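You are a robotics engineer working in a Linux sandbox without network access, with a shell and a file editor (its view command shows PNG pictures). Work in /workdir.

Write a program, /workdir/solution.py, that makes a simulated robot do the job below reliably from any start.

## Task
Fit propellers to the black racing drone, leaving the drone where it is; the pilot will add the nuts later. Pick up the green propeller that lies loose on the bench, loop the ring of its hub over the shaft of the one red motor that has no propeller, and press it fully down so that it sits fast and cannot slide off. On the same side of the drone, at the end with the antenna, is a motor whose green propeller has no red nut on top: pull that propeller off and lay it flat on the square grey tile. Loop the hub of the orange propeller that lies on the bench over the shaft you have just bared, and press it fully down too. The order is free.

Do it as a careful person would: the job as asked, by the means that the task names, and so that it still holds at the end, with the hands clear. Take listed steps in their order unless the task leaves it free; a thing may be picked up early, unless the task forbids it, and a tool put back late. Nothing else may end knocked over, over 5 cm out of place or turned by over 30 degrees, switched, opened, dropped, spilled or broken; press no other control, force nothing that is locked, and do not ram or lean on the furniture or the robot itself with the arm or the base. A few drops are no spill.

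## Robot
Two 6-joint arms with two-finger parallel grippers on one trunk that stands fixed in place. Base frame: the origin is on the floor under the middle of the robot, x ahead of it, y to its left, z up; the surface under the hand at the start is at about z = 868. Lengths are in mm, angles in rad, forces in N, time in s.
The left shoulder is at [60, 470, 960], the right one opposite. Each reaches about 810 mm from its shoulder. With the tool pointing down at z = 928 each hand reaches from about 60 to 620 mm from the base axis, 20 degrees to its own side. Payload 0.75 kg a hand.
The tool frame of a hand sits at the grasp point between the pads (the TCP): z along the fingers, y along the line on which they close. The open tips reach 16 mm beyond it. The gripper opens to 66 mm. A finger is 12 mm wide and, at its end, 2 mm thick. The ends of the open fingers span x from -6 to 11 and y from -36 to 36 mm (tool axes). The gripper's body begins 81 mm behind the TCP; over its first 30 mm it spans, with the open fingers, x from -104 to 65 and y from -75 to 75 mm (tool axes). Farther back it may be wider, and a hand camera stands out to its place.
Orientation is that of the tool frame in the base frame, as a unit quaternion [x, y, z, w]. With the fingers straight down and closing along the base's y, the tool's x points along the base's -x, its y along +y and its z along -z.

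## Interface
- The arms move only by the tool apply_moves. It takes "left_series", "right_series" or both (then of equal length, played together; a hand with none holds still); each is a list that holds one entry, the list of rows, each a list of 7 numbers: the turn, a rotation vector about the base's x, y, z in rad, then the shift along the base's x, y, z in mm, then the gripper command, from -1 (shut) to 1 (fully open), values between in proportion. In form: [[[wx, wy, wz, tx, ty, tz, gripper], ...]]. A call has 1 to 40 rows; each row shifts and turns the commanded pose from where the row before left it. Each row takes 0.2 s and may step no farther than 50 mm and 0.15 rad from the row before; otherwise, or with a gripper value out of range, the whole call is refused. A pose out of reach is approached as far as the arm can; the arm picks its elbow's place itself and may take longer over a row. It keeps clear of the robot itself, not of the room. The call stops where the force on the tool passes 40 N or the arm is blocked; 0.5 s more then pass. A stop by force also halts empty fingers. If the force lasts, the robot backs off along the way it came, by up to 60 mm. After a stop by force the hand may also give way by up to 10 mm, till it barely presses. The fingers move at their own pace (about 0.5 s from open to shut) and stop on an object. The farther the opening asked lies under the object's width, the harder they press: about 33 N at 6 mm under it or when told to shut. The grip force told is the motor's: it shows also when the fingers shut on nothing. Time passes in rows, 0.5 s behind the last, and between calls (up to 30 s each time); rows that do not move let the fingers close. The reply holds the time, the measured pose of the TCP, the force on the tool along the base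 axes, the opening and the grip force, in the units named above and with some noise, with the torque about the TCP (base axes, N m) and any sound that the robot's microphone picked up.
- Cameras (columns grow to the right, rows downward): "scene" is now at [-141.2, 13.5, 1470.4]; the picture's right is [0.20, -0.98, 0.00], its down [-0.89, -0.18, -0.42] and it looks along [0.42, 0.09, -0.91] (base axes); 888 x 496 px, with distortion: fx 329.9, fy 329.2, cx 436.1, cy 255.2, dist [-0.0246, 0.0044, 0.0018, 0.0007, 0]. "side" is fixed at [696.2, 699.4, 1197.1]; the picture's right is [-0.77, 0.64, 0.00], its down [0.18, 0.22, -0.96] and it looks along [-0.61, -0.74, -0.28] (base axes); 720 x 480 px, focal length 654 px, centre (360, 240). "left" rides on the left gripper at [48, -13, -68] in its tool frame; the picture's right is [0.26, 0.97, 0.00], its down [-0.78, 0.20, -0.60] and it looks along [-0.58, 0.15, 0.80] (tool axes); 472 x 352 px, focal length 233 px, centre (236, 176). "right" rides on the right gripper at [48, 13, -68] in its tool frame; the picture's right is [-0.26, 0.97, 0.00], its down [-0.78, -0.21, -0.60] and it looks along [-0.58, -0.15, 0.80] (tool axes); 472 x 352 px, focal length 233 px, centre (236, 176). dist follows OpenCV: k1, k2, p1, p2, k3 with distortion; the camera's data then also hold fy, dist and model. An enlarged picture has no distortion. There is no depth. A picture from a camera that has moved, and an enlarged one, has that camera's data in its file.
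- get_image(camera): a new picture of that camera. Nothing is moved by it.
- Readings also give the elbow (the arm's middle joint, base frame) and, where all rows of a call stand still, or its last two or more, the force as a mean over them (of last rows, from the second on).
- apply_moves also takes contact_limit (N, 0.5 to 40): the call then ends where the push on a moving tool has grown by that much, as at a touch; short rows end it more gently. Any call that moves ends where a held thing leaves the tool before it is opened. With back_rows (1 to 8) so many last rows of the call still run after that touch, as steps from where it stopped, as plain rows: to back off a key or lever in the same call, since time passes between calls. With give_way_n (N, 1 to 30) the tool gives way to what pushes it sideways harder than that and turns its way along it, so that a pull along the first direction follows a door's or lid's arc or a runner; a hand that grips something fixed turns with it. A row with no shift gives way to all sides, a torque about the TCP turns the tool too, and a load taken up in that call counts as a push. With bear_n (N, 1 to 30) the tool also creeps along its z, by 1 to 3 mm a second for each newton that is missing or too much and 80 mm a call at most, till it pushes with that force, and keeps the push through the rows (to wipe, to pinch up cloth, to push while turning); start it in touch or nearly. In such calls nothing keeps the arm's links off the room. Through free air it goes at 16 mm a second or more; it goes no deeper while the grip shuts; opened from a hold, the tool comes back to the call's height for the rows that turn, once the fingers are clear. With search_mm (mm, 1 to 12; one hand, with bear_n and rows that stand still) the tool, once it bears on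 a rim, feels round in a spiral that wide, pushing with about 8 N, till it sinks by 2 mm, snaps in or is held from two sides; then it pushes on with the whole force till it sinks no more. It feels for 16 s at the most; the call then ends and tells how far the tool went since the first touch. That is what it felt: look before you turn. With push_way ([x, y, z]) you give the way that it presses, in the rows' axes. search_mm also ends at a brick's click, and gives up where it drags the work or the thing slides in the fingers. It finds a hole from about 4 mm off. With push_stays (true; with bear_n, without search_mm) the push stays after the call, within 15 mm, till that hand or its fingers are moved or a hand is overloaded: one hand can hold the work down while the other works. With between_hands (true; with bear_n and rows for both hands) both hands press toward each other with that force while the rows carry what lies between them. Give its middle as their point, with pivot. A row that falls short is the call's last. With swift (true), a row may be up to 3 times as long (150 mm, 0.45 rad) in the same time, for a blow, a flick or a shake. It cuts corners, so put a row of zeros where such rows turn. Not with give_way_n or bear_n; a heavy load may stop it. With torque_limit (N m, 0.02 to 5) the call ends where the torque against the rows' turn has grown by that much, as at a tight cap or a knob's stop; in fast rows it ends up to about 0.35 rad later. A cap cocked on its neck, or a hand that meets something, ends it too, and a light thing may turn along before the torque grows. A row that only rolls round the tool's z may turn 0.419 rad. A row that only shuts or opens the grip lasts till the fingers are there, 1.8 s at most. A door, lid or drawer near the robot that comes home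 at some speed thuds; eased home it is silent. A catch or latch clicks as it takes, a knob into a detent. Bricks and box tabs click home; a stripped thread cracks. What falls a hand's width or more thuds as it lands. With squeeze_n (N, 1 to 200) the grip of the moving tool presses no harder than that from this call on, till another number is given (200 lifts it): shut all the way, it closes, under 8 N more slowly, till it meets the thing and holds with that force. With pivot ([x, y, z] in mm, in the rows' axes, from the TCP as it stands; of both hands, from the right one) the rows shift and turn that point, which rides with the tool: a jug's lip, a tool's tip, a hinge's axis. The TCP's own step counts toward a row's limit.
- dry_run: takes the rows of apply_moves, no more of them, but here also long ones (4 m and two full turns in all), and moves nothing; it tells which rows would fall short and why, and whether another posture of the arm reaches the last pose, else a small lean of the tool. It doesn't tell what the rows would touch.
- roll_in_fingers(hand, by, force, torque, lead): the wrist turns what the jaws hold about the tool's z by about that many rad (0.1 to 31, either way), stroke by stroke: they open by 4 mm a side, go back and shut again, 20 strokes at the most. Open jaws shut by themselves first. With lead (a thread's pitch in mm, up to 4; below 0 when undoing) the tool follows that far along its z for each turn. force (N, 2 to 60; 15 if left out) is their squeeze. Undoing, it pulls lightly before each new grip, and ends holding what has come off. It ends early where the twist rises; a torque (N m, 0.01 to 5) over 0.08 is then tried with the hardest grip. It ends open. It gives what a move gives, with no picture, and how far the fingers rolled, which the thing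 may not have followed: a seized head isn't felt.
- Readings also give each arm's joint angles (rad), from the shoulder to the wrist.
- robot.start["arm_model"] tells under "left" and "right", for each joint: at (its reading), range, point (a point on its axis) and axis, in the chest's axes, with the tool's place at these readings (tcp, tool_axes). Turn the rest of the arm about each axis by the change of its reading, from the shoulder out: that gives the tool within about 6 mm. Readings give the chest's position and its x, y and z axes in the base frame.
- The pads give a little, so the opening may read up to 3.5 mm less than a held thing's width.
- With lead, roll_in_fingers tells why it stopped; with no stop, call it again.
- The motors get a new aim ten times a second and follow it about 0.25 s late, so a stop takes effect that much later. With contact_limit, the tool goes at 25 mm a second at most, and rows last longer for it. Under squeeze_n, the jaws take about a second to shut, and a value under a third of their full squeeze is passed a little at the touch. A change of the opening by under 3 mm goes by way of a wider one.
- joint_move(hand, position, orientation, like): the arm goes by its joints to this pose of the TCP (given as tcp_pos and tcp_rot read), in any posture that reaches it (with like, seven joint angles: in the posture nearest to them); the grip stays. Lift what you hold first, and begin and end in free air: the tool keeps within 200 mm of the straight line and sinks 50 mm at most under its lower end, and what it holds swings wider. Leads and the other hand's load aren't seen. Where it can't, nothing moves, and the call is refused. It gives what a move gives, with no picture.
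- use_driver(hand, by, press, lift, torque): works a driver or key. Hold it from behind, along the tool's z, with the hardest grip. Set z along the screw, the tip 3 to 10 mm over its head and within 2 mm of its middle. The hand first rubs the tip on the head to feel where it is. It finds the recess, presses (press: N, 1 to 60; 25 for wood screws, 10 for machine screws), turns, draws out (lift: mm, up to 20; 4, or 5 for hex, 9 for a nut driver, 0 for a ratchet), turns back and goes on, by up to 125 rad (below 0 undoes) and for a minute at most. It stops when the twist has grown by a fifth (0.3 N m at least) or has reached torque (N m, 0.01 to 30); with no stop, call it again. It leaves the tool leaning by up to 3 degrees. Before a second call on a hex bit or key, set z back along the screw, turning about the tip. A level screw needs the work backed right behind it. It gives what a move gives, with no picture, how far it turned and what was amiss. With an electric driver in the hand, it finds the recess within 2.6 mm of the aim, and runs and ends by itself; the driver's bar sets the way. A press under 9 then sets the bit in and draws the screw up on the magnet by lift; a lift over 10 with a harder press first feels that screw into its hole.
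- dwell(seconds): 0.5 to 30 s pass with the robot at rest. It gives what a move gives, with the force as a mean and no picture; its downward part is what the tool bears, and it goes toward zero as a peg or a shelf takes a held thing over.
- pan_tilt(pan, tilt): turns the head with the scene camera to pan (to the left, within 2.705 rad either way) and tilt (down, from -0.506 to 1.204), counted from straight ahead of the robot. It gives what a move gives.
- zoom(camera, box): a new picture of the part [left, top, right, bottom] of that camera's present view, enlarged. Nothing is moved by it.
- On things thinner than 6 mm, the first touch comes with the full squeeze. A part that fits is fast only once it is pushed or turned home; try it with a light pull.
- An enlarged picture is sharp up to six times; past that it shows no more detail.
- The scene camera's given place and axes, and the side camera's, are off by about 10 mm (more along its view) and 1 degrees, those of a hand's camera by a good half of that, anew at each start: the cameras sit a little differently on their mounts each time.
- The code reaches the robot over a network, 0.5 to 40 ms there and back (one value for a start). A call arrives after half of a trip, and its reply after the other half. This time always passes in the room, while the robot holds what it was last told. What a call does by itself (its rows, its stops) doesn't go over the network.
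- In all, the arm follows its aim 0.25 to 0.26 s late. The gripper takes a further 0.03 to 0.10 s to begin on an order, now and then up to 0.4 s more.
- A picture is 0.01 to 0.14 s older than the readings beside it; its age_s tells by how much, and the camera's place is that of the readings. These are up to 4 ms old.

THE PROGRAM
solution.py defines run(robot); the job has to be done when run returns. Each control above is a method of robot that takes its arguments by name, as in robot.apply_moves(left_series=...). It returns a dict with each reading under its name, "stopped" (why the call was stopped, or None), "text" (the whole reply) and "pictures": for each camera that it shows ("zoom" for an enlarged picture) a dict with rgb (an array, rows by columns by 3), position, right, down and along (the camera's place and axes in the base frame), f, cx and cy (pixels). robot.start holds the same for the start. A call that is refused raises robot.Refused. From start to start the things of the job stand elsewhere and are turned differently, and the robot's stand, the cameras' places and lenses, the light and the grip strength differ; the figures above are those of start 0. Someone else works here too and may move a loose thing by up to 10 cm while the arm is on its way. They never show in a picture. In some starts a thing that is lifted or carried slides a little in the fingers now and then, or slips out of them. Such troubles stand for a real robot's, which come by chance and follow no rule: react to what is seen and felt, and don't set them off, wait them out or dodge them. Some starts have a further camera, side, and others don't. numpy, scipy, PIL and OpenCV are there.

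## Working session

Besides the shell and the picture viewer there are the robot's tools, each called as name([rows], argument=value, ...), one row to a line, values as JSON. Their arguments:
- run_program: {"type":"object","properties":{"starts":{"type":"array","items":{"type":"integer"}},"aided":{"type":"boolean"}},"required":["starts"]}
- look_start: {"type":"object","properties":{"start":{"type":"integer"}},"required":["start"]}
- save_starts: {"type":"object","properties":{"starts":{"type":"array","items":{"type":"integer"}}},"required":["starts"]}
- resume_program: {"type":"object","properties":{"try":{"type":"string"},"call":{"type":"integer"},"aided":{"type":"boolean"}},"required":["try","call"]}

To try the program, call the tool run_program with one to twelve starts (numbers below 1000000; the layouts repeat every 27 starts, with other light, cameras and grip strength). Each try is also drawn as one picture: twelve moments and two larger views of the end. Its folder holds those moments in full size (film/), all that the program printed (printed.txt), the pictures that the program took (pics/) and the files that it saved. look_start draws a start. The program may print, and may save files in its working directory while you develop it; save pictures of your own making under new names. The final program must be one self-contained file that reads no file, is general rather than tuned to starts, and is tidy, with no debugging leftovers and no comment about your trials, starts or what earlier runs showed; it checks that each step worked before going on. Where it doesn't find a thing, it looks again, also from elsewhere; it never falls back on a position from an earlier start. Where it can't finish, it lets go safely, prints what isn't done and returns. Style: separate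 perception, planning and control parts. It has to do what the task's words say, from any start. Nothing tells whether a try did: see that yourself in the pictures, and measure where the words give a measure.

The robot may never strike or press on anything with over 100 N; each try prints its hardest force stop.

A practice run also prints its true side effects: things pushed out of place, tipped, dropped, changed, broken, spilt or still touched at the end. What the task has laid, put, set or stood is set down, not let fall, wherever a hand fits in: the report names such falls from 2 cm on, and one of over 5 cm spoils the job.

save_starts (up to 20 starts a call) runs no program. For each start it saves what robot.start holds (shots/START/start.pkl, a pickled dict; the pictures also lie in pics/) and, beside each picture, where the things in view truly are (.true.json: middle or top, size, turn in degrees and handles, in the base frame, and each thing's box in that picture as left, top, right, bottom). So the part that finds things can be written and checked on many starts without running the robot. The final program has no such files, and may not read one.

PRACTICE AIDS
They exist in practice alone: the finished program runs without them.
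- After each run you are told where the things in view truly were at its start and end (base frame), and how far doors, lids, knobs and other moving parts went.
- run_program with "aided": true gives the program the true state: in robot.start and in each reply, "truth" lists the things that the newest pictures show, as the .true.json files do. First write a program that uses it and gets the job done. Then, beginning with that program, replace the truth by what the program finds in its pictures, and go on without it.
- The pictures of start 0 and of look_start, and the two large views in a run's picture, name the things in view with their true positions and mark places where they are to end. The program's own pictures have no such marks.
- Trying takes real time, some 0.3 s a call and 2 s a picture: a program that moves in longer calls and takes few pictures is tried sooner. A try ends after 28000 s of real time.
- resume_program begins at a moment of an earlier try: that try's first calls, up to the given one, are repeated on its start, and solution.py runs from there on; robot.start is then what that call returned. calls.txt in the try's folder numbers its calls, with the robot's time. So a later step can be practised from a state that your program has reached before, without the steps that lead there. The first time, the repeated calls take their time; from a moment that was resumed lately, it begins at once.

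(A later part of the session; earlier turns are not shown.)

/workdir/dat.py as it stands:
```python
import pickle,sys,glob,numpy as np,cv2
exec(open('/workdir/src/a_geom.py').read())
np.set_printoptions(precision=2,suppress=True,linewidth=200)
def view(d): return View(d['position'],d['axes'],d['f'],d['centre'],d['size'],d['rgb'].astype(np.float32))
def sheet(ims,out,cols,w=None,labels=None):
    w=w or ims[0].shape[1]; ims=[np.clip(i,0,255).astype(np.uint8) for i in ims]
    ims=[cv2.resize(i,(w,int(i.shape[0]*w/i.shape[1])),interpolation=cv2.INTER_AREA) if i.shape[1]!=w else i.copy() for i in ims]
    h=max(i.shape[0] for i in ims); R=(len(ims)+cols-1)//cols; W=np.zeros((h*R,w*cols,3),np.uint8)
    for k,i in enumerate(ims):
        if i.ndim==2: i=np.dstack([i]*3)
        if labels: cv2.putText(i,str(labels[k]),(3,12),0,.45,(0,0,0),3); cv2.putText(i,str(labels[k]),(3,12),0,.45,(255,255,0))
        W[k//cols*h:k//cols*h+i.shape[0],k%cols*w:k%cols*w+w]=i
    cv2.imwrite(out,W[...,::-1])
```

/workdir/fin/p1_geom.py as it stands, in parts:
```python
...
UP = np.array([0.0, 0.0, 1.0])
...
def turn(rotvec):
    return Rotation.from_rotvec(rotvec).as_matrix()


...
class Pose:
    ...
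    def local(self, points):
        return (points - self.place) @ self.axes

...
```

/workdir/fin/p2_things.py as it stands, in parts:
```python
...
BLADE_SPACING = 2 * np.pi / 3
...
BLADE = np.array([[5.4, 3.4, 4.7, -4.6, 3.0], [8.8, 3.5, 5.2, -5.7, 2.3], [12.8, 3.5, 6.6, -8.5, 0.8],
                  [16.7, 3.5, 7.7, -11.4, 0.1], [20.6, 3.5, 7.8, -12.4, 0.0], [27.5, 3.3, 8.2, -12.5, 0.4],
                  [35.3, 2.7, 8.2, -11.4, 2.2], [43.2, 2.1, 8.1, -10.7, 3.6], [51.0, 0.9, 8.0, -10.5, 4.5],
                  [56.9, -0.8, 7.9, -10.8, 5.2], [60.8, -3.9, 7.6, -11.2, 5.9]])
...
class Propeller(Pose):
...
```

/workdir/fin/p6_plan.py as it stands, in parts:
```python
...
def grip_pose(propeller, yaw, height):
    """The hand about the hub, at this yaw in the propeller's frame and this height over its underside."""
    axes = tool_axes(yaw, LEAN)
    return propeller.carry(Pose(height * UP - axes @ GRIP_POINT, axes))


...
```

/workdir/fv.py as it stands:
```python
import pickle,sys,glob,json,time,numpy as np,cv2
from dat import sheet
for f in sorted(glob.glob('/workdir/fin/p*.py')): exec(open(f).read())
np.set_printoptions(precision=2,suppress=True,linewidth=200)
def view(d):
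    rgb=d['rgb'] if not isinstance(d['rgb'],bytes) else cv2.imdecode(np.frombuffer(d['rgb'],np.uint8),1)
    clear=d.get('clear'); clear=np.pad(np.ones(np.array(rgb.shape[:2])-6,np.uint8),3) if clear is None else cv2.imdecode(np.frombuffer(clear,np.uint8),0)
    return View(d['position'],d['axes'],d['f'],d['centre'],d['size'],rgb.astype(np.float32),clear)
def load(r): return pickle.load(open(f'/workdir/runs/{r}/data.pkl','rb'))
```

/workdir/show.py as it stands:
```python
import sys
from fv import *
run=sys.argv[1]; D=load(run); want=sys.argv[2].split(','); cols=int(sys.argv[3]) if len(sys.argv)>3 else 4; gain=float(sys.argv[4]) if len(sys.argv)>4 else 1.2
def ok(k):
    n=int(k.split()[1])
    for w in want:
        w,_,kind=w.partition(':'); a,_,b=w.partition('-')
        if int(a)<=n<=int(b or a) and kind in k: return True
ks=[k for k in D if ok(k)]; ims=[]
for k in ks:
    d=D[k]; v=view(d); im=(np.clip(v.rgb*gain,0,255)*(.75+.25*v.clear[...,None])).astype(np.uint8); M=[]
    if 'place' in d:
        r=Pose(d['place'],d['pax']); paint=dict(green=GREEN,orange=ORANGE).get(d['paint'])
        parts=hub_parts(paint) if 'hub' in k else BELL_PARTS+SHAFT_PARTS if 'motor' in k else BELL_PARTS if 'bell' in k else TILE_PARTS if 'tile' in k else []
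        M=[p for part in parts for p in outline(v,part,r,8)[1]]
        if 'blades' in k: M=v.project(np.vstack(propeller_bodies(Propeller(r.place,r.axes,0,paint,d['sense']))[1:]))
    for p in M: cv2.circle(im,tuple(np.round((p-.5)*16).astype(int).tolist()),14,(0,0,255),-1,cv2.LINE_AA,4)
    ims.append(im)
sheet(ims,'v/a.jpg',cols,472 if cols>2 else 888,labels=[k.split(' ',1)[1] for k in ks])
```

```bash
cd /workdir && ls runs/025_start5 runs/025_start5/film && awk '{n=substr($1,2)+0} n<=135' runs/025_start5/log.txt | grep -v creep | cut -c1-190
```

```text
runs/025_start5:
calls.txt
data.pkl
film
film.png
log.txt
pics
printed.txt
sheet0.jpg
sheet1.jpg
sheet10.jpg
sheet11.jpg
sheet12.jpg
sheet2.jpg
sheet3.jpg
sheet4.jpg
sheet5.jpg
sheet6.jpg
sheet7.jpg
sheet8.jpg
sheet9.jpg
solution.py

runs/025_start5/film:
00_0s.png
01_99s.png
02_181s.png
03_363s.png
04_612s.png
05_826s.png
06_868s.png
07_896s.png
08_920s.png
09_942s.png
10_960s.png
11_978s.png
#1   travel left [ 330.  300. 1120.] miss [ 0.4 -1.8 -0. ] rot 2.5
#2   travel right [ 330. -300. 1120.] miss [1.5 1.4 0.7] rot 2.7
#6   props ['green'] {'mounted': True} (363,28 0.79) (517,166 0.58)
#6   props ['green'] {'mounted': True} (363,28 0.79)
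#6   bare [] {} (615,156 0.94) (607,116 0.92) (241,148 0.65) (405,298 0.63) (441,532 0.48) (495,500 0.48) (529,480 0.41) (509,108 0.23) (445,76 0.21) (591,80 0.20)
#6   bare [] {} (607,120 0.93) (639,-564 0.45) (649,-646 0.38) (633,-604 0.34) (675,-342 0.34) (607,-382 0.31) (591,84 0.28) (675,-382 0.24) (597,-454 0.24) (507,108 0.22) (445,76 0.21)
#7   motor [233.49 144.65 915.99] tilt [-0. -0.] q 0.74
#8   hub [347.87  26.91 914.68] tilt [ 0. -0.] q 0.66
#9   motor [406.99 298.86 903.85] tilt [-0.  0.] q 0.25
#10   hub [503.87 168.01 909.46] tilt [ 0. -0.] q 0.42
#11   motor [530.09 122.48 874.14] tilt [ 0. -0.] q 0.15
#12   hub [347.23  26.88 915.41] tilt [ 0. -0.] q 0.66
#14   props ['green', True] {} (363,28 0.79) (515,174 0.58)
#14   props ['green', True] {} (363,28 0.79)
#14   props ['green', False] {} 
#14   props ['green', False] {} (358,-124 0.80)
#16   bare [] {} (615,156 0.94) (607,116 0.92) (241,148 0.66) (405,298 0.63) (465,518 0.49) (509,492 0.48) (431,538 0.44) (509,108 0.23) (445,76 0.21) (591,80 0.20)
#16   bare [] {} (607,120 0.93) (639,-564 0.45) (649,-646 0.38) (633,-604 0.34) (675,-340 0.33) (607,-382 0.31) (591,84 0.28) (675,-380 0.25) (597,-454 0.24) (507,108 0.22) (445,76 0.21)
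#17   travel right [ 376. -115.  983.] miss [-5.  -6.1  4. ] rot 0.6
#18   grip 66.0 65.9 0.1
#20   grip 17.0 17.2 0.0
#21   fingers [11.5  -3.67  2.06] q 0.44 65.9 17.2
#22   travel right [ 358. -169.  983.] miss [  1.2   2.9 -10. ] rot 1.3
#23   grip 66.0 65.9 0.1
#25   grip 17.0 16.8 0.1
#26   fingers [11.65 -3.69  1.59] q 0.54 65.9 16.8
#27   travel right [384. -66. 983.] miss [-0.  -4.3  8.3] rot 0.8
#28   grip 66.0 65.5 0.0
#30   grip 17.0 16.8 0.0
#31   fingers [11.49 -3.68  2.09] q 0.48 65.5 16.8
#32   travel right [322. -98. 983.] miss [  1.8   3.5 -10.3] rot 1.2
#33   grip 66.0 65.5 0.1
#35   grip 17.0 16.8 0.0
#36   fingers [11.64 -3.64  1.66] q 0.56 65.5 16.8
#36 FIND_PROPELLER t=37
#37   travel right [ 318. -145.  983.] miss [-0.8  2.   2.5] rot 0.2
#38   props ['green', False] {} (340,-121 0.64)
#39   hub [ 340.72 -121.61  868.59] tilt [ 0.2 -1.1] q 0.71
#40   blades 60.0 sense -1 q 0.69
#40 GRASP t=38
#40   roll -58
#41   travel right [ 341. -123.  914.] miss [-1.  -6.3  7.3] rot 1.5
#42   hub [ 339.13 -121.43  866.14] tilt [-1.2 -2.8] q 0.86
#43   blades 179.5 sense -1 q 0.57
#43   roll -59
#44   travel right [ 339. -123.  892.] miss [1.5 4.2 5.6] rot 0.3
#45   hub [ 338.52 -122.54  868.37] tilt [-1.7 -1.7] q 0.91
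#46     nudge [ -2.1  -4.7 -11.3] got [ -1.8  -3.6 -10. ] F [0.7 2.6 6.9]
#47   hub [ 338.24 -122.93  868.03] tilt [-1.4 -0. ] q 0.76
#48     nudge [ -0.3  -0.9 -10.1] got [ 0.8 -1.7 -9.4] F [-0.5  2.2  6. ]
#48 SINK_ROUND_HUB t=46
#49   hub [ 338.08 -122.94  868.11] tilt [-1.  -2.1] q 0.71
#55   hub [ 338.18 -123.    868.11] tilt [-0.7 -2.4] q 0.70
#61   hub [ 337.77 -123.14  867.99] tilt [-0.5 -2.4] q 0.70
#67   hub [ 338.01 -122.92  868.33] tilt [-0.5 -2.4] q 0.71
#73   hub [ 337.92 -123.34  868.08] tilt [-0.8 -2.4] q 0.70
#79   hub [ 338.03 -123.17  868.21] tilt [-1.  -2.3] q 0.70
#85   hub [ 337.82 -123.05  868.02] tilt [-0.7 -2.3] q 0.70
#91   hub [ 337.99 -122.96  868.06] tilt [-0.8 -2.3] q 0.70
#92   hub [ 337.97 -122.96  868.08] tilt [-0.7 -2.3] q 0.70
#92   SUNK [0.12 0.03 0.5 ]
#93   grip 9.0 12.4 14.3
#94   hub [ 338.69 -122.55  868.03] tilt [ 1.4 -1. ] q 0.70
#94   load err [0.52 0.11 0.67] tilt [32.5 -1.8] w 12.4 14.3
#94 LIFT t=133
#95     nudge [ 0.  0. 10.] got [-1.2 -0.7  8. ] F [ 0.9 -2.1 -8.8]
#96   hub [ 337.47 -123.44  876.08] tilt [2.1 1.2] q 0.70
#96   load err [0.53 0.12 0.65] tilt [32.4 -2. ] w 12.4 14.8
#97   travel right [ 338. -123.  951.] miss [ 0.1  2.3 -0.9] rot 0.2
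#97 FIND_MOTOR t=136
#98   travel right [213. 113. 956.] miss [ 3.   0.4 14.5] rot 2.2
#99   hub [216.17 112.91 965.72] tilt [0.2 0.4] q 0.74
#99   load err [0.82 0.1  1.2 ] tilt [30.4 -2.3] w 12.2 14.2
#100   blades -116.4 sense -1 q 0.62
#100   bare [] {} (224,155 0.29)
#101   travel right [216. 130. 947.] miss [-0.4 -1.4 -0.9] rot 0.8
#102   hub [215.59 128.55 941.22] tilt [0.1 0.7] q 0.75
#102   load err [0.83 0.07 1.27] tilt [30.4 -2.5] w 12.2 14.6
#103   motor [227.53 149.62 879.66] tilt [-0.4  0.1] q 0.55
#103   ring moved [-1.4   1.5  -0.01] q 0.12
#103 APPROACH_SHAFT t=141
#104   travel right [220. 129. 923.] miss [-3.1  3.3  5.8] rot 1.2
#105   hub [217.25 132.11 924.06] tilt [-0.7 -1. ] q 0.74
#105   load err [0.81 0.1  1.18] tilt [30.3 -2.8] w 12.2 14.6
#106   motor [227.11 150.37 880.87] tilt [-1.5  1.8] q 0.43
#106   ring moved [-0.1   0.1  -0.01] q 0.23
#107 STOP stopped in row 4 (right hand): the held thing left the tool; the comma
#107 heard: thud, thud
#107 TROUBLE the right arm was stopped: stopped in row 4 (right hand): th
#108   hub [217.9  129.54 908.09] tilt [-1.   1.4] q 0.04
#108   hub [212.62 133.91 900.56] tilt [-0.8  2.3] q 0.05
#108   hub [211.43 134.35 898.06] tilt [-0.7  2.1] q 0.05
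#108 TROUBLE the green propeller has left the fingers
#109   grip 18.0 17.8 0.0
#110     nudge [ 0.  0. 15.] got [-0.9  0.3 14.1] F [-0.4 -1.4 -7.9]
#111   travel right [ 218.  131. 1043.] miss [-0.8  3.2 26.2] rot 2.3
#112   travel right [ 330. -300. 1120.] miss [3.2 5.  1.5] rot 0.4
#114   props ['green', True] {} (363,32 0.81) (543,142 0.53)
#114   props ['green', True] {} (363,32 0.80)
#114   props ['green', False] {} 
#114   props ['green', False] {} 
#115   travel left [ 330.  420. 1120.] miss [ 2.  -3.1  1.2] rot 0.4
#116   travel right [ 330. -420. 1120.] miss [-0.  -1.5  2.2] rot 0.2
#120   props ['green', True] {} (360,31 0.80) (540,141 0.55)
#120   props ['green', True] {} (360,31 0.80)
#120   props ['green', False] {} 
#120   props ['green', False] {} 
#121   travel left [ 330.  240. 1120.] miss [-2.6  7.6 -0.1] rot 0.7
#122   travel right [ 330. -240. 1120.] miss [-3.7 -6.8 -0.5] rot 0.7
#126   props ['green', True] {} (367,32 0.80) (547,144 0.53)
#126   props ['green', True] {} (366,32 0.82)
#126   props ['green', False] {} 
#126   props ['green', False] {} 
#126 TROUBLE the green propeller is not to be seen
#127   travel left [ 330.  300. 1120.] miss [ 2.1 -6.2 -2.2] rot 0.9
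#128   travel right [ 330. -300. 1120.] miss [ 4.1  6.2 -4.4] rot 0.7
#132   props ['green', True] {} (363,32 0.81) (543,142 0.54)
#132   props ['green', True] {} (363,32 0.81)
#132   props ['green', False] {} 
#132   props ['green', False] {} 
#133   travel left [ 330.  420. 1120.] miss [-0.   0.1  3.2] rot 0.4
#134   travel right [ 330. -420. 1120.] miss [3.  1.5 5.4] rot 0.4
```

```bash
cd /workdir && python show.py 025_start5 "99-108" 4 1.3 && cat runs/025_start5/printed.txt | cut -c1-400 | head -40
```

```text
Not done: fitting the green propeller, as the green propeller is not to be seen.
Not done: laying the rear propeller on the tile, as the propeller without a nut is not to be seen.
Done: fitting the orange propeller.
END t=978 calls 782 cpu 92
#107 STOP stopped in row 4 (right hand): the held thing left the tool; the comma; #107 heard: thud, thud; #107 TROUBLE the right arm was stopped: stopped in row 4 (right hand): th; #108 TROUBLE the green propeller has left the fingers; #126 TROUBLE the green propeller is not to be seen; #144 TROUBLE the green propeller is not to be seen; #162 TROUBLE the green propeller is not to be seen; #180 TRO
```

View /workdir/v/a.jpg

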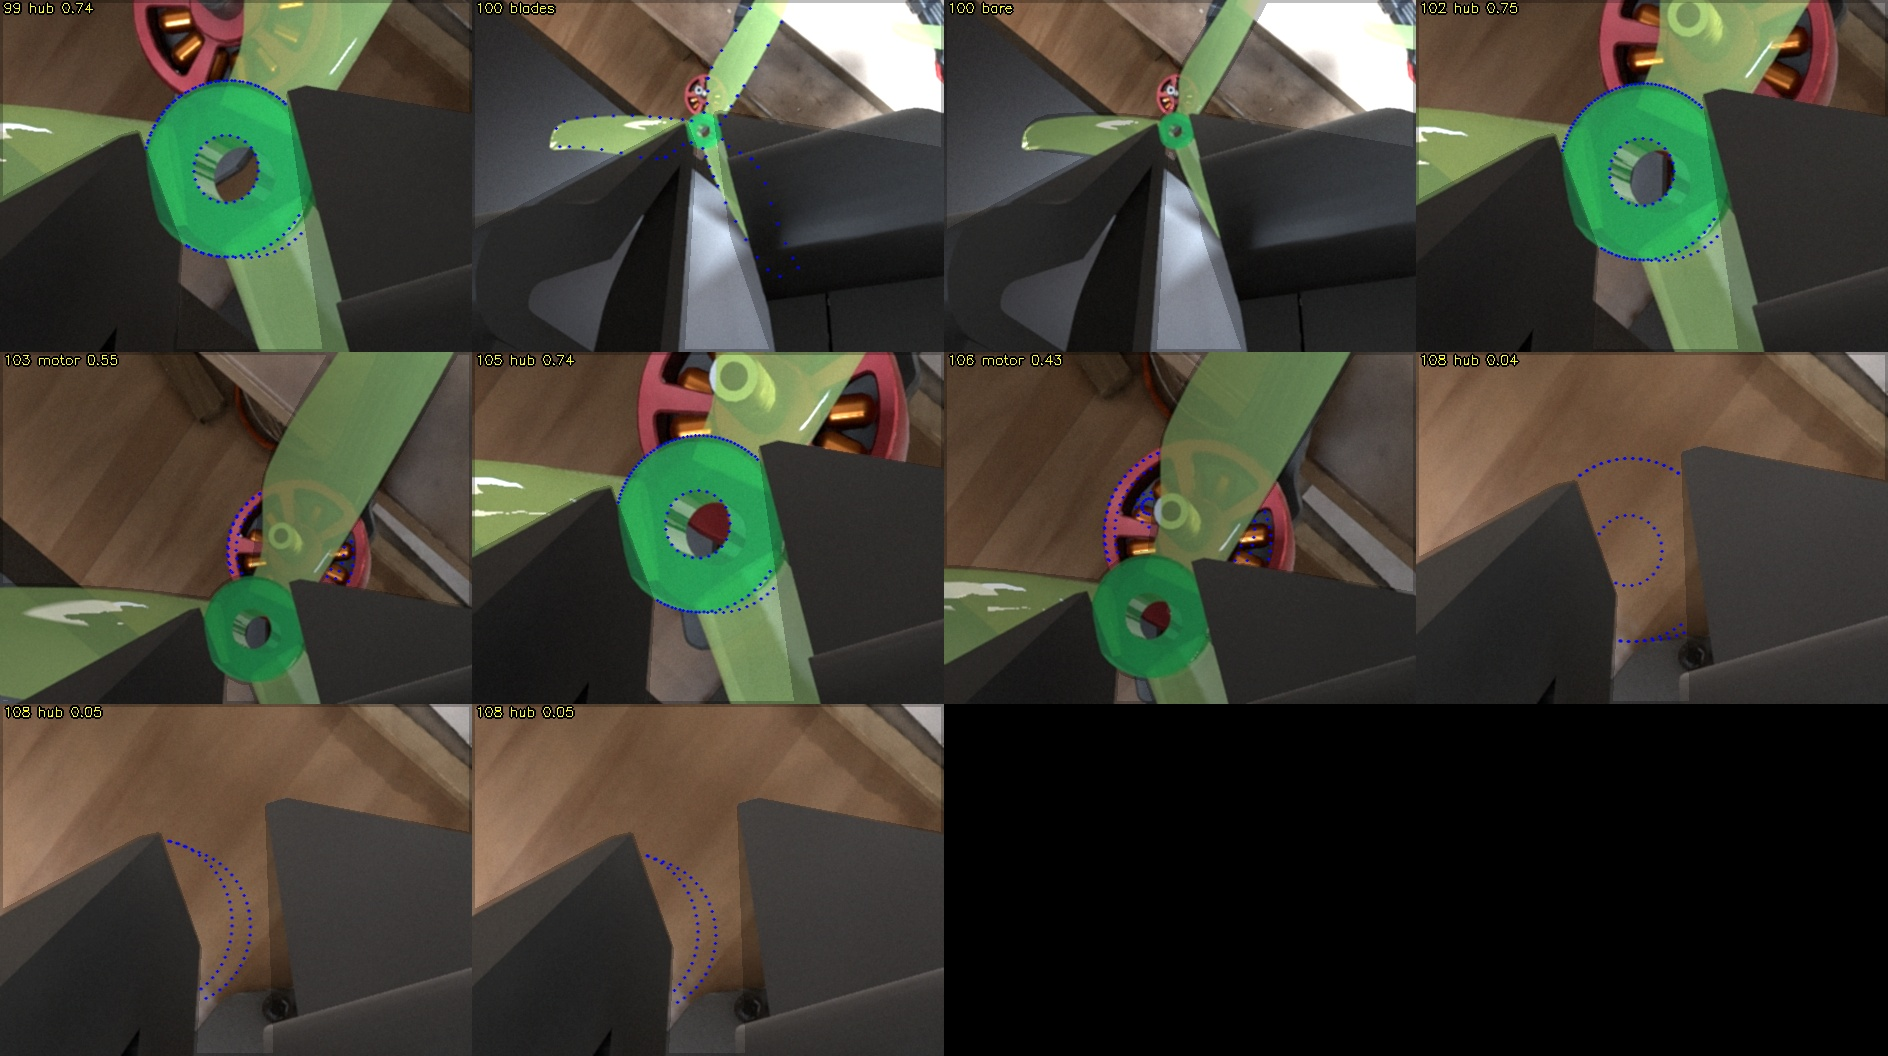

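```bash
cd /workdir && echo S1; awk '{n=substr($1,2)+0} n>=335 && n<=365' runs/025_start1/log.txt | grep -v -e creep -e 'bare \[' | cut -c1-150; echo S3;  awk '{n=substr($1,2)+0} n>=60 && n<=90' runs/025_start3/log.txt | grep -v -e creep -e 'bare \[' | cut -c1-150
```

```text
S1
#338   hub [ 398.37 -224.01  868.72] tilt [-2.1  1.8] q 0.71
#343   hub [ 398.46 -223.93  868.67] tilt [-2.   1.6] q 0.71
#343   SUNK [-0.19 -0.02  0.67]
#344   grip 9.0 11.5 13.9
#345   hub [ 400.58 -224.04  868.64] tilt [-2.1  2.4] q 0.73
#345   load err [ 1.8  -0.07  1.97] tilt [30.6 -4.8] w 11.5 13.9
#345 LIFT t=518
#346 STOP stopped in row 6 (right hand): the held thing left the tool; the comma
#346 TROUBLE the right arm was stopped: stopped in row 6 (right hand): th
#347   hub [ 402.31 -225.46  869.4 ] tilt [-1.3  3.2] q 0.68
#347 TROUBLE the orange propeller has left the fingers
#348   grip 18.0 17.6 0.0
#349     nudge [ 0.  0. 15.] got [-1.9 -1.1 13.2] F [ -0.9  -0.2 -10.9]
#350   travel right [ 397. -225. 1043.] miss [ 5.6  5.2 -0.9] rot 0.1
#351   travel right [ 330. -300. 1120.] miss [0.6 2.1 9.9] rot 0.6
#353   props ['orange', True] {} 
#353   props ['orange', True] {} 
#353   props ['orange', False] {} 
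#353   props ['orange', False] {} (424,-244 0.58)
#355 FIND_PROPELLER t=527
#356   travel right [ 380. -252.  983.] miss [-1.9 -2.1 11.9] rot 1.8
#357   props ['orange', False] {} (408,-233 0.80)
#358   hub [ 407.79 -232.43  867.59] tilt [-0.3  0.6] q 0.67
#359   blades 58.0 sense 1 q 0.93
#359 GRASP t=530
#359   roll -29
#360   travel right [ 408. -232.  913.] miss [-2.9 -5.4 -7.1] rot 1.2
#361   hub [ 404.01 -227.14  869.08] tilt [-2.  -0.3] q 0.67
#362   blades 58.5 sense 1 q 0.91
#362   roll -30
#363   travel right [ 404. -227.  895.] miss [4.8 4.1 5.5] rot 1.1
#364   hub [ 403.95 -226.45  869.77] tilt [-2.2  0.5] q 0.71
#365     nudge [ -4.6  -3.1 -12.8] got [ -3.7  -2.6 -13.3] F [3.2 3.2 6.9]
S3
#64   hub [ 345.23 -182.73  867.86] tilt [ 0.5 -0.6] q 0.84
#65   hub [ 345.22 -182.72  867.86] tilt [ 0.6 -0.8] q 0.85
#65   SUNK [-0.01  0.01  0.39]
#66   grip 9.0 12.2 11.5
#67   hub [ 345.93 -182.73  867.93] tilt [ 0.1 -0.7] q 0.88
#67   load err [0.68 0.02 0.76] tilt [29.9 -0.8] w 12.2 11.5
#67 LIFT t=94
#68     nudge [ 0.  0. 10.] got [-0.6 -0.7 10.3] F [ 0.2 -2.7 -9.3]
#69   hub [ 345.26 -183.53  878.23] tilt [1.  0.9] q 0.86
#69   load err [0.67 0.03 0.78] tilt [29.9 -1. ] w 12.2 11.0
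#70   travel right [ 345. -183.  951.] miss [ 1.   2.6 -1.7] rot 0.1
#70 FIND_MOTOR t=98
#71 STOP stopped in row 2 (right hand): the held thing left the tool; the comma
#71 TROUBLE the right arm was stopped: stopped in row 2 (right hand): th
#72   hub [ 345.82 -171.71  948.82] tilt [-0.7  2.1] q 0.13
#72   hub [ 345.6  -179.07  936.85] tilt [0.9 0.8] q 0.12
#72   hub [ 346.19 -178.51  930.05] tilt [0.1 2.3] q 0.14
#72 TROUBLE the green propeller has left the fingers
#73   grip 18.0 18.5 0.1
#74     nudge [ 0.  0. 15.] got [-0.6 -2.1 13.6] F [ 1.  -1.  -9.4]
#75   travel right [ 343. -176. 1043.] miss [ 2.   3.5 -0.1] rot 0.2
#76   travel right [ 330. -300. 1120.] miss [ 1.2  3.7 11.5] rot 1.7
#78   props ['green', True] {} (341,-29 0.78) (487,117 0.55)
#78   props ['green', True] {} (341,-30 0.77) (487,116 0.56)
#78   props ['green', False] {} 
#78   props ['green', False] {} (345,-172 0.78)
#80 FIND_PROPELLER t=106
#81   travel right [ 304. -191.  983.] miss [-2.2 -5.4  6.3] rot 0.8
#82   props ['green', False] {} (348,-180 0.83)
#83   hub [ 349.73 -178.04  864.67] tilt [0.4 0.3] q 0.80
#84   blades 72.0 sense -1 q 0.76
#84 GRASP t=109
#84   roll -40
#85   travel right [ 351. -178.  910.] miss [-4.3 -0.2 -4.5] rot 0.9
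#86   hub [ 350.14 -174.93  866.23] tilt [ 0.5 -1.4] q 0.96
#87   blades 72.0 sense -1 q 0.62
#87   roll -40
#88   travel right [ 351. -176.  893.] miss [2.6 1.7 4.3] rot 0.7
#89   hub [ 350.19 -174.84  866.95] tilt [ 0.2 -2.8] q 0.93
#90     nudge [ -2.7  -1.9 -11.6] got [ -1.8  -1.4 -13.5] F [0.6 2.2 6.8]
```

```bash
cd /workdir && echo S0; awk '{n=substr($1,2)+0} n>=160 && n<=200' runs/025_start0/log.txt | grep -v -e creep -e 'bare \[' | cut -c1-150; grep -h -E "  motor|ring moved|FIND_MOTOR|LOOP_OVER" runs/025_start[0-4]/log.txt | awk '/FIND_MOTOR/{p=1} p{print} /LOOP_OVER/{p=0}' | cut -c1-100
```

```text
S0
#160   hub [182.48  86.89 913.84] tilt [0.7 0.7] q 0.87
#160   load err [0.74 0.   1.02] tilt [31.8 -0.5] w 12.0 16.3
#160   ring moved [-0.2   0.05  0.  ] q 0.95
#160     beside [-0.05 -0.09] above -2.1
#161     beside [0.05 0.01] above -2.1
#162     beside [ 0.05 -0.09] above -2.3
#164   hub [182.42  86.96 913.44] tilt [1.  0.9] q 0.86
#164   load err [0.73 0.   1.  ] tilt [31.9 -0.3] w 12.0 16.9
#164   ring moved [-0.1  0.   0. ] q 0.95
#164     beside [-0.   -0.01] above -2.5
#165     beside [ 0.1  -0.11] above -2.8
#166     beside [ 0.1  -0.11] above -2.8
#168   hub [182.39  87.02 913.01] tilt [0.9 0.6] q 0.86
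#168   load err [ 0.74 -0.04  1.05] tilt [31.6 -0.3] w 12.0 16.3
#168   ring moved [ 0.1 -0.  -0. ] q 0.95
#168     beside [-0.13  0.04] above -2.9
#169     beside [-0.03  0.14] above -2.8
#170     beside [-0.09  0.06] above -3.2
#172   hub [182.62  86.78 912.52] tilt [0.9 0.7] q 0.85
#172   load err [ 0.73 -0.01  1.03] tilt [31.7 -0.4] w 12.0 16.9
#172   ring moved [ 0.15 -0.   -0.  ] q 0.95
#172     beside [-0.05 -0.19] above -3.4
#172 PRESS_HOME t=269
#173     nudge [ 0.   0.2 -2.5] got [ 0.   1.2 -0.8] F [-0.2  4.3  4.6]
#174     nudge [-0.  -1.1 -2.5] got [-0.2  0.1 -1.1] F [-0.3  3.3  5.2]
#175     nudge [ 0.3 -1.2 -2.5] got [ 0.2 -1.5 -3.2] F [0.2 6.5 4.1]
#176     nudge [ 0.   0.4 -2.5] got [ 0.6 -0.1 -2.8] F [-0.5  4.2  5.6]
#177 heard: snap
#177     nudge [-0.6  0.4 -2.5] got [ 0.2  0.1 -3.1] F [-2.  -4.2  3.9]
#178     nudge [-0.8  0.4 -1.5] got [ 0.2  0.9 -0.6] F [0.5 3.1 6.7]
#178 LET_GO t=280
#179 heard: pop
#179   grip 18.0 18.2 0.1
#180     nudge [0.6 0.4 5.1] got [-0.4 -0.9  2.5] F [ -2.9 -11.7  -2.4]
#181     nudge [ 1.2  1.2 17.6] got [ 1.7  2.7 18.6] F [-0.6 -2.6 -6.9]
#182   travel right [ 185.   89. 1043.] miss [ 2.5  3.7 -0.8] rot 0.0
#183   travel right [ 330. -300. 1120.] miss [ 2.7  2.4 21.1] rot 1.8
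#185   props ['green', True] {} (310,-28 0.80) (192,94 0.73) (462,118 0.61)
#185   props ['green', True] {} (309,-26 0.80) (193,94 0.73) (463,118 0.65)
#185   props ['green', False] {} 
#185   props ['green', False] {} 
#186   travel left [206.  79. 983.] miss [ 0.6  4.5 -0.3] rot 0.3
#187   grip 66.0 66.1 0.0
#189   grip 17.0 17.1 0.0
#190   fingers [4.67 3.04 7.78] q 0.49 66.1 17.1
#191   travel left [150.  82. 983.] miss [ 1.8 -4.  -5.7] rot 1.0
#192   grip 66.0 66.1 0.1
#194   grip 17.0 17.1 0.2
#195   fingers [4.56 3.12 8.13] q 0.60 66.1 17.1
#195 FIND_PROPELLER t=302
#196   travel left [163. 128. 983.] miss [-0.9 -1.6  2.2] rot 0.0
#197   props ['green', True] {} (184,85 0.82)
#198   hub [183.68  85.91 899.43] tilt [-1.2 -0.6] q 0.62
#199   blades 4.5 sense -1 q 0.73
#199 GRASP t=303
#199   roll 11
#200   travel left [183.  85. 945.] miss [-1.5  6.1  3. ] rot 0.8
#78 FIND_MOTOR t=115
#84   motor [182.87  86.06 900.12] tilt [0.9 0.5] q 0.69
#84   ring moved [-0.45 -0.1   0.01] q 0.33
#87   motor [182.61  86.99 898.02] tilt [ 0.  -0.1] q 0.65
#87   ring moved [ 0.05 -0.1  -0.  ] q 0.90
#90   motor [182.55  86.83 898.95] tilt [ 0.1 -0. ] q 0.67
#90   ring moved [ 0.1  -0.05 -0.  ] q 0.91
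#95 LOOP_OVER_SHAFT t=132
#396 FIND_MOTOR t=605
#402   motor [300.   -32.15 898.08] tilt [0.  0.2] q 0.65
#402   ring moved [0. 0. 0.] q 0.85
#405   motor [299.99 -31.06 897.37] tilt [ 0.2 -0.1] q 0.61
#405   ring moved [-0.05 -0.05  0.  ] q 0.91
#408   motor [300.02 -31.1  897.51] tilt [0.2 0. ] q 0.60
#408   ring moved [-0.05 -0.05  0.  ] q 0.92
#411 LOOP_OVER_SHAFT t=618
#72 FIND_MOTOR t=101
#78   motor [232.04 139.53 893.8 ] tilt [-3.8  1.1] q 0.59
#78   ring moved [0. 0. 0.] q 0.78
#81   motor [231.29 140.35 893.07] tilt [-4.1  1.1] q 0.57
#81   ring moved [0. 0. 0.] q 0.87
#84   motor [230.62 140.94 892.18] tilt [-4.   1.1] q 0.62
#84   ring moved [-0.   -0.05  0.  ] q 0.87
#88 LOOP_OVER_SHAFT t=116
#394 FIND_MOTOR t=583
#400   motor [348.48  22.34 897.61] tilt [-3.   1.7] q 0.69
#400   ring moved [-0.05 -0.   -0.  ] q 0.79
#403   motor [348.18  23.45 898.2 ] tilt [-3.2  1.6] q 0.63
#403   ring moved [0. 0. 0.] q 0.86
#406   motor [347.92  23.78 897.41] tilt [-3.2  1.7] q 0.64
#406   ring moved [-0.05 -0.   -0.  ] q 0.88
#410 LOOP_OVER_SHAFT t=598
#74 FIND_MOTOR t=105
#80   motor [284.08  84.16 888.6 ] tilt [-1.6  1.6] q 0.70
#80   ring moved [-0.05 -0.05 -0.  ] q 0.81
#83   motor [283.94  84.51 892.34] tilt [-1.4  2.4] q 0.67
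#83   ring moved [-0.   -0.05  0.  ] q 0.87
#86   motor [283.93  84.79 892.31] tilt [-1.3  2.4] q 0.66
#86   ring moved [-0.05 -0.1   0.  ] q 0.89
#89 LOOP_OVER_SHAFT t=119
#297 FIND_MOTOR t=446
#303   motor [401.65 -32.96 896.53] tilt [-0.7  2.3] q 0.69
#303   ring moved [0. 0. 0.] q 0.82
#306   motor [401.77 -33.12 895.31] tilt [-0.7  2.4] q 0.63
#306   ring moved [-0.05 -0.   -0.  ] q 0.88
#309   motor [401.96 -32.58 894.81] tilt [-0.6  2.5] q 0.62
#309   ring moved [-0.05  0.   -0.  ] q 0.91
#313 LOOP_OVER_SHAFT t=460
#70 FIND_MOTOR t=98
#132 FIND_MOTOR t=190
#138   motor [234.81  81.23 889.09] tilt [0.3 0.5] q 0.60
#138   ring moved [ 0.05 -0.05  0.  ] q 0.77
#141   motor [234.72  81.23 890.81] tilt [0.5 0.8] q 0.65
#141   ring moved [-0.   -0.05  0.  ] q 0.85
#144   motor [234.92  81.52 891.8 ] tilt [0.3 0.7] q 0.68
#144   ring moved [-0.   -0.05  0.  ] q 0.89
#148 LOOP_OVER_SHAFT t=206
#336 FIND_MOTOR t=508
#342   motor [344.38 -37.74 892.65] tilt [0.3 0.7] q 0.61
#342   ring moved [0. 0. 0.] q 0.81
#345   motor [344.59 -37.01 891.71] tilt [0.4 0. ] q 0.58
#345   ring moved [-0.1 -0.   0. ] q 0.89
#348   motor [344.56 -36.76 892.68] tilt [ 0.8 -0.1] q 0.66
#348   ring moved [-0.05 -0.    0.  ] q 0.90
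#351 LOOP_OVER_SHAFT t=522
#74 FIND_MOTOR t=106
#80   motor [178.16  87.48 894.21] tilt [ 0.3 -0.3] q 0.68
#80   ring moved [0. 0. 0.] q 0.82
#83   motor [178.44  87.85 892.71] tilt [ 0.5 -0.4] q 0.69
#83   ring moved [-0.   -0.05 -0.  ] q 0.87
#86   motor [178.59  87.09 894.52] tilt [ 0.3 -0. ] q 0.66
#86   ring moved [ 0.   -0.05 -0.  ] q 0.90
#90 LOOP_OVER_SHAFT t=121
#635 FIND_MOTOR t=950
#641   motor [287.48 -32.44 895.89] tilt [ 0.4 -0.4] q 0.62
#641   ring moved [0. 0. 0.] q 0.85
#644   motor [287.9  -31.78 894.4 ] tilt [ 0.4 -0.7] q 0.54
#644   ring moved [-0.1  -0.05  0.  ] q 0.89
#647   motor [288.3  -32.15 895.13] tilt [ 0.4 -0.5] q 0.58
#647   ring moved [-0.05 -0.05 -0.  ] q 0.90
#652 LOOP_OVER_SHAFT t=966
```

```bash
cd /workdir && for r in runs/024_start* runs/025_start*; do echo $r; grep -E "GRASP|roll|SUNK|load err|blades" $r/log.txt | awk '/GRASP/{g=1} /blades/{b=$3" s"$5} /roll/{r=$3} /SUNK/{s=$0; w=1; next} /load err/{if(w){print s, "|", b, "roll", r, "|", $0; w=0}}' | sed 's/load err//; s/  */ /g'| cut -c1-150; done
```

```text
runs/024_start0
runs/024_start1
runs/025_start0
#73 SUNK [-0.21 -0.03 0.62] | 59.5 s-1 roll -59 | #75 [0.81 0. 1.06] tilt [31.3 -1.2] w 12.3 16.6
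#230 SUNK [0.09 0.31 0.45] | 4.5 s-1 roll 11 | #232 [ 0.23 -0.01 0.18] tilt [31.1 0.8] w 12.3 18.5
#276 SUNK [0.16 0.64 0.11] | 118.0 s1 roll 11 | #278 [ 0.48 -0.14 0.27] tilt [29.9 1.2] w 12.0 18.1
#344 SUNK [-1.31 0.6 0.51] | 60.0 s1 roll -26 | #346 [0.65 0.03 1.61] tilt [30.8 -1.1] w 11.8 13.5
#391 SUNK [ 0.27 -0.23 0.65] | 170.5 s1 roll -36 | #393 [ 1.34 -0.03 1.27] tilt [31.3 -0.6] w 12.3 17.5
runs/025_start1
#67 SUNK [ 0.22 -0.12 0.57] | 63.5 s-1 roll -54 | #69 [0.51 0.16 0.43] tilt [29.8 -0. ] w 12.3 15.2
#200 SUNK [-0.37 0.03 0.59] | 122.5 s1 roll 11 | #202 [-0.22 -0.04 0.65] tilt [30.7 -0.3] w 12.3 15.3
#278 SUNK [0.24 0.04 0.57] | 63.5 s1 roll -25 | #280 [ 2.97 -0.16 2.51] tilt [31.2 -1.9] w 11.5 12.7
#343 SUNK [-0.19 -0.02 0.67] | -177.0 s1 roll -25 | #345 [ 1.8 -0.07 1.97] tilt [30.6 -4.8] w 11.5 13.9
#389 SUNK [ 0.24 -0.33 0.54] | 58.5 s1 roll -30 | #391 [0.52 0.22 0.47] tilt [30.6 -2.3] w 12.3 14.9
runs/025_start2
#69 SUNK [ 0.09 -0.19 0.39] | -178.5 s-1 roll -46 | #71 [0.46 0.04 0.43] tilt [30.2 -1.7] w 12.4 16.4
#216 SUNK [-0.3 -0.08 0.45] | 3.9 s1 roll 11 | #218 [0.5 0.04 0.86] tilt [29.8 0.6] w 12.0 13.4
#292 SUNK [0.48 0.44 0.35] | 62.0 s1 roll -17 | #294 [1.43 0.01 1.13] tilt [30.6 0.1] w 12.2 17.6
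runs/025_start3
#65 SUNK [-0.01 0.01 0.39] | 58.0 s-1 roll -54 | #67 [0.68 0.02 0.76] tilt [29.9 -0.8] w 12.2 11.5
#127 SUNK [-0.03 -0.13 0.64] | 72.0 s-1 roll -40 | #129 [ 0.53 -0.1 0.16] tilt [31.9 -0.1] w 12.2 8.4
#242 SUNK [ 0.18 -0.26 0.33] | 2.0 s1 roll 11 | #244 [0.75 0.08 0.64] tilt [29.1 -1.1] w 12.2 10.9
#331 SUNK [ 0.15 -0.05 0.5 ] | 58.5 s1 roll -23 | #333 [0.54 0.02 0.56] tilt [30.2 -0.1] w 12.5 11.6
runs/025_start4
#69 SUNK [0.52 0.01 0.92] | -179.5 s-1 roll -59 | #71 [0.57 0.15 0.89] tilt [30.4 -1.1] w 12.2 18.5
#190 SUNK [ 0.45 -1.03 0.57] | 115.9 s1 roll 11 | #192 [0.58 0.03 0.91] tilt [31.5 0.5] w 11.9 16.9
#293 SUNK [-0.58 1.04 0.63] | 168.4 s1 roll 13 | #295 [-0.64 -0.22 -0.08] tilt [32.9 2.1] w 12.2 16.3
#366 SUNK [ 0.31 -0.09 0.9 ] | 152.4 s1 roll 25 | #368 [0.65 0.04 0.79] tilt [26.5 0.3] w 12.2 18.7
#438 SUNK [-1.8 -0.25 0.01] | 175.0 s1 roll 19 | #440 [ 0.19 -0.15 1.3 ] tilt [26.7 0.4] w 11.5 13.0
#630 SUNK [-1.67 1.05 0.99] | 61.4 s1 roll -25 | #632 [-1.26 0.27 0.72] tilt [30.3 -5. ] w 12.6 17.9
#831 SUNK [-0.83 0.72 0.98] | 159.0 s1 roll 10 | #833 [-0.25 -0.23 1.13] tilt [32.6 2.1] w 11.2 12.9
#899 SUNK [-0.97 0.08 0.26] | 163.0 s1 roll 11 | #901 [-0.48 -0.19 0.24] tilt [29.8 2. ] w 12.2 15.6
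#1009 SUNK [-1.67 1.15 0.15] | 167.4 s1 roll 11 | #1011 [-1.4 -0.17 -0.01] tilt [33.4 1.7] w 12.2 17.3
#1149 SUNK [-0.59 1.63 0.65] | 162.0 s1 roll 10 | #1151 [ 0.32 -0.16 0.67] tilt [30.3 1.1] w 11.9 15.6
runs/025_start5
#92 SUNK [0.12 0.03 0.5 ] | 179.5 s-1 roll -59 | #94 [0.52 0.11 0.67] tilt [32.5 -1.8] w 12.4 14.3
#286 SUNK [-0.25 -0.28 0.26] | 107.5 s1 roll -11 | #288 [-0.14 -0.07 0.56] tilt [30.2 0.4] w 12.4 13.9
#360 SUNK [-1.57 0.06 0.6 ] | 60.5 s1 roll -29 | #362 [-0.7 -0.09 1.03] tilt [30.8 -0.6] w 12.4 14.7
#480 SUNK [-0.73 0.18 1.22] | 11.5 s1 roll -31 | #482 [-0.51 -0.05 0.76] tilt [29.5 0.5] w 12.4 13.8
```

```bash
cd /workdir && cat > t10.py <<'EOF'
from fv import *
# lowest crossing height without touching blades, against skew
def blade_pts(sense):
    P=[]
    al=np.arange(4,25,0.1)
    lead,lz,tr,tz=(np.interp(al,BLADE[:,0],BLADE[:,k]) for k in range(1,5))
    for sh in np.linspace(0,1,60):
        P.append(np.column_stack([al,sense*(tr+(lead-tr)*sh),tz+(lz-tz)*sh]))
    P=np.vstack(P)
    return np.vstack([P@turn(UP*k*BLADE_SPACING).T for k in range(3)])
pts=blade_pts(1)
prop=Propeller(np.zeros(3),np.eye(3))
for lean in (-30,-38):
  LEAN=np.radians(lean)
  for skew in range(-25,26,5):
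    out=[]
    for width in (17,15,13.3,12.3):
      row=[]
      for sg in (1,-1):
        for h in np.arange(1,7,0.1):
            hand=grip_pose(prop,np.radians(60+7+skew),h)
            L=hand.local(pts); l=-L[:,2]; y=sg*L[:,1]-width/2
            inside=(l>0)&(y>0.09*l)&(y<1.5+0.46*l)&(L[:,0]>-5.05-0.39*l)&(L[:,0]<5.05+.195*l)
            if not inside.any(): break
        row.append('%.1f'%h)
      out.append('/'.join(row))
    print(lean,'skew',skew,out)
EOF
python t10.py
```

```text
-30 skew -25 ['1.6/6.3', '2.2/6.2', '2.7/6.1', '3.6/6.1']
-30 skew -20 ['2.2/5.8', '2.6/5.7', '3.1/5.7', '3.3/5.7']
-30 skew -15 ['2.6/5.3', '3.0/5.3', '3.4/5.4', '3.6/5.4']
-30 skew -10 ['3.0/4.8', '3.4/5.0', '3.7/5.0', '3.9/5.1']
-30 skew -5 ['3.4/4.4', '3.7/4.6', '4.0/4.7', '4.1/4.8']
-30 skew 0 ['3.8/3.9', '4.1/4.2', '4.3/4.4', '4.4/4.5']
-30 skew 5 ['4.2/3.4', '4.4/3.8', '4.6/4.0', '4.7/4.2']
-30 skew 10 ['4.6/2.9', '4.8/3.3', '4.9/3.9', '4.9/4.8']
-30 skew 15 ['4.8/2.5', '5.0/3.9', '5.1/5.1', '5.2/5.2']
-30 skew 20 ['5.0/3.8', '5.1/4.9', '5.2/5.2', '5.3/5.3']
-30 skew 25 ['5.2/4.7', '5.3/5.0', '5.3/5.3', '5.3/5.4']
-38 skew -25 ['1.6/6.3', '2.2/6.2', '2.7/6.1', '3.6/6.1']
-38 skew -20 ['2.2/5.8', '2.6/5.7', '3.1/5.7', '3.3/5.7']
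-38 skew -15 ['2.6/5.3', '3.0/5.3', '3.4/5.4', '3.6/5.4']
-38 skew -10 ['3.0/4.8', '3.4/5.0', '3.7/5.0', '3.9/5.1']
-38 skew -5 ['3.4/4.4', '3.7/4.6', '4.0/4.7', '4.1/4.8']
-38 skew 0 ['3.8/3.9', '4.1/4.2', '4.3/4.4', '4.4/4.5']
-38 skew 5 ['4.2/3.4', '4.4/3.8', '4.6/4.0', '4.7/4.2']
-38 skew 10 ['4.6/2.9', '4.8/3.3', '4.9/3.9', '4.9/4.8']
-38 skew 15 ['4.8/2.5', '5.0/3.9', '5.1/5.1', '5.2/5.2']
-38 skew 20 ['5.0/3.8', '5.1/4.9', '5.2/5.2', '5.3/5.3']
-38 skew 25 ['5.2/4.7', '5.3/5.0', '5.3/5.3', '5.3/5.4']
```

```bash
cd /workdir && python show.py 025_start1 "278,280,343,345,389,391" 3 1.6
```

```text
(no output)
```

View /workdir/v/a.jpg

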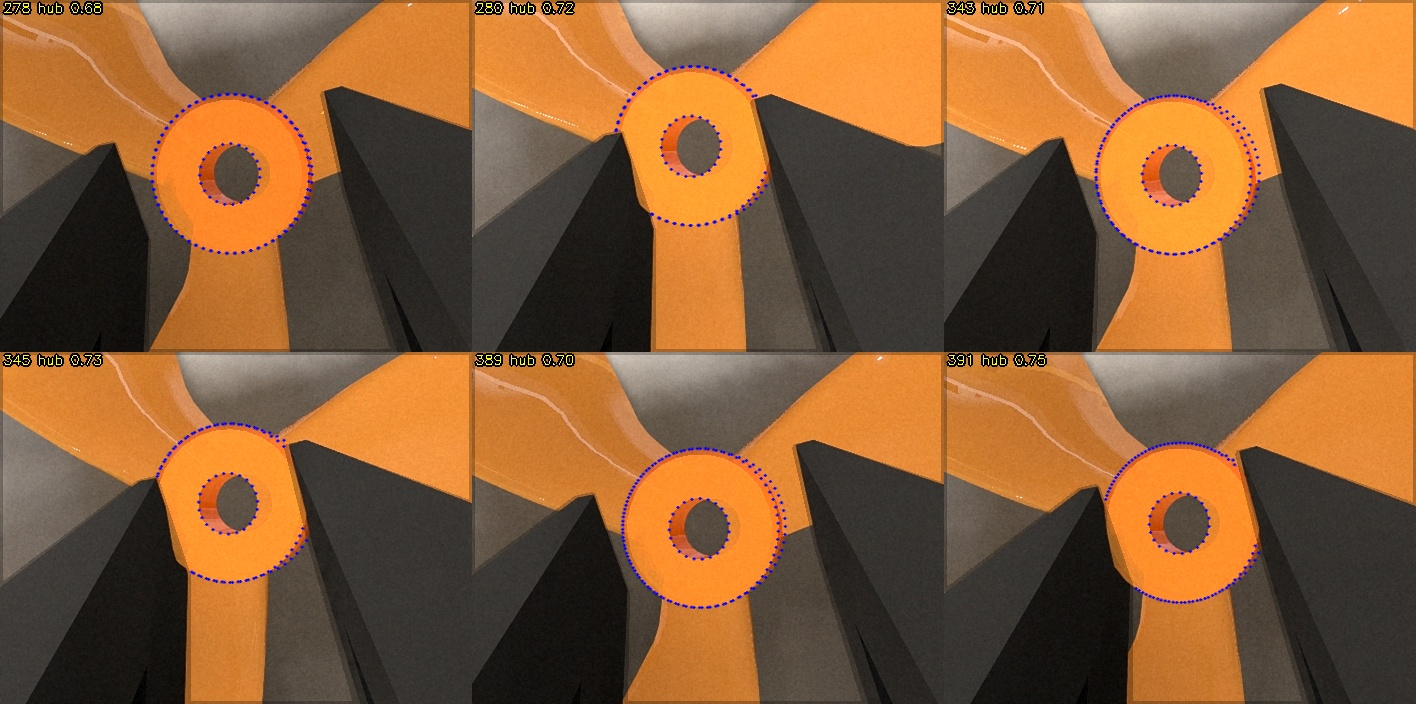

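```bash
cd /workdir && grep -l squeeze_n runs/*/solution.py | head -30; grep -h squeeze_n runs/*/solution.py | sort | uniq -c; ls runs; grep -n "Done\|done" runs/025_start4/printed.txt | cut -c1-200; sed -n '1,3p' runs/025_start3/calls.txt; sed -n '64,74p' runs/025_start3/calls.txt | cut -c1-260
```

```text
runs/012_start0/solution.py
runs/013_start4/solution.py
runs/014_start4/solution.py
runs/015_start4/solution.py
      1             R.grip(0,squeeze_n=sq); R.say('shut'); h=R.hub('shut',h,GREEN,tilt=.2); rel=R.rel(h)
      1         R.grip(0,squeeze_n=f); R.say('sq%d'%f); h=R.hub('sq%d'%f,h,GREEN,tilt=.2)
      1         R.grip(0,squeeze_n=sq); R.say('shut'); h2=R.hub('shut',h,GREEN,6,tilt=.2); rel=R.rel(h2); SHOTS.pop()
      1         R.grip(0,squeeze_n=sq); R.say('shut'); h=R.hub('shut',h,GREEN,tilt=.2); rel=R.rel(h)
      1     R.grip(0,squeeze_n=15); R.say('shut'); h=R.hub('rshut',h,GREEN,tilt=.2); rel=R.rel(h)
      1     R.grip(0,squeeze_n=5); R.say('shut'); h=R.hub('shut',h,GREEN,tilt=.2); rel=R.rel(h)
003_start0
004_start0
005_start0
006_start1
007_start1
008_start2
009_start3
010_start0
011_start0
012_start0
013_start4
014_start4
015_start4
016_start0
017_start0
018_start0
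018_start1
019_start0
019_start1
020_start0
021_start0
022_start10
022_start11
022_start12
022_start5
022_start6
022_start7
022_start8
022_start9
023_start0
024_start0
024_start1
025_start0
025_start1
025_start2
025_start3
025_start4
025_start5
1:Done: fitting the green propeller.
2:Not done: laying the rear propeller on the tile, as the fingers do not get down round the green hub.
3:Done: fitting the orange propeller.
1 6.8 s apply_moves
2 13.6 s apply_moves
3 14.7 s pan_tilt
64 92.2 s zoom
65 92.5 s zoom
66 93.9 s apply_moves
67 93.9 s zoom
68 95.8 s apply_moves
69 95.8 s zoom
70 97.5 s apply_moves
71 98.4 s apply_moves
72 98.5 s zoom
73 100.3 s apply_moves
74 102.2 s apply_moves
```

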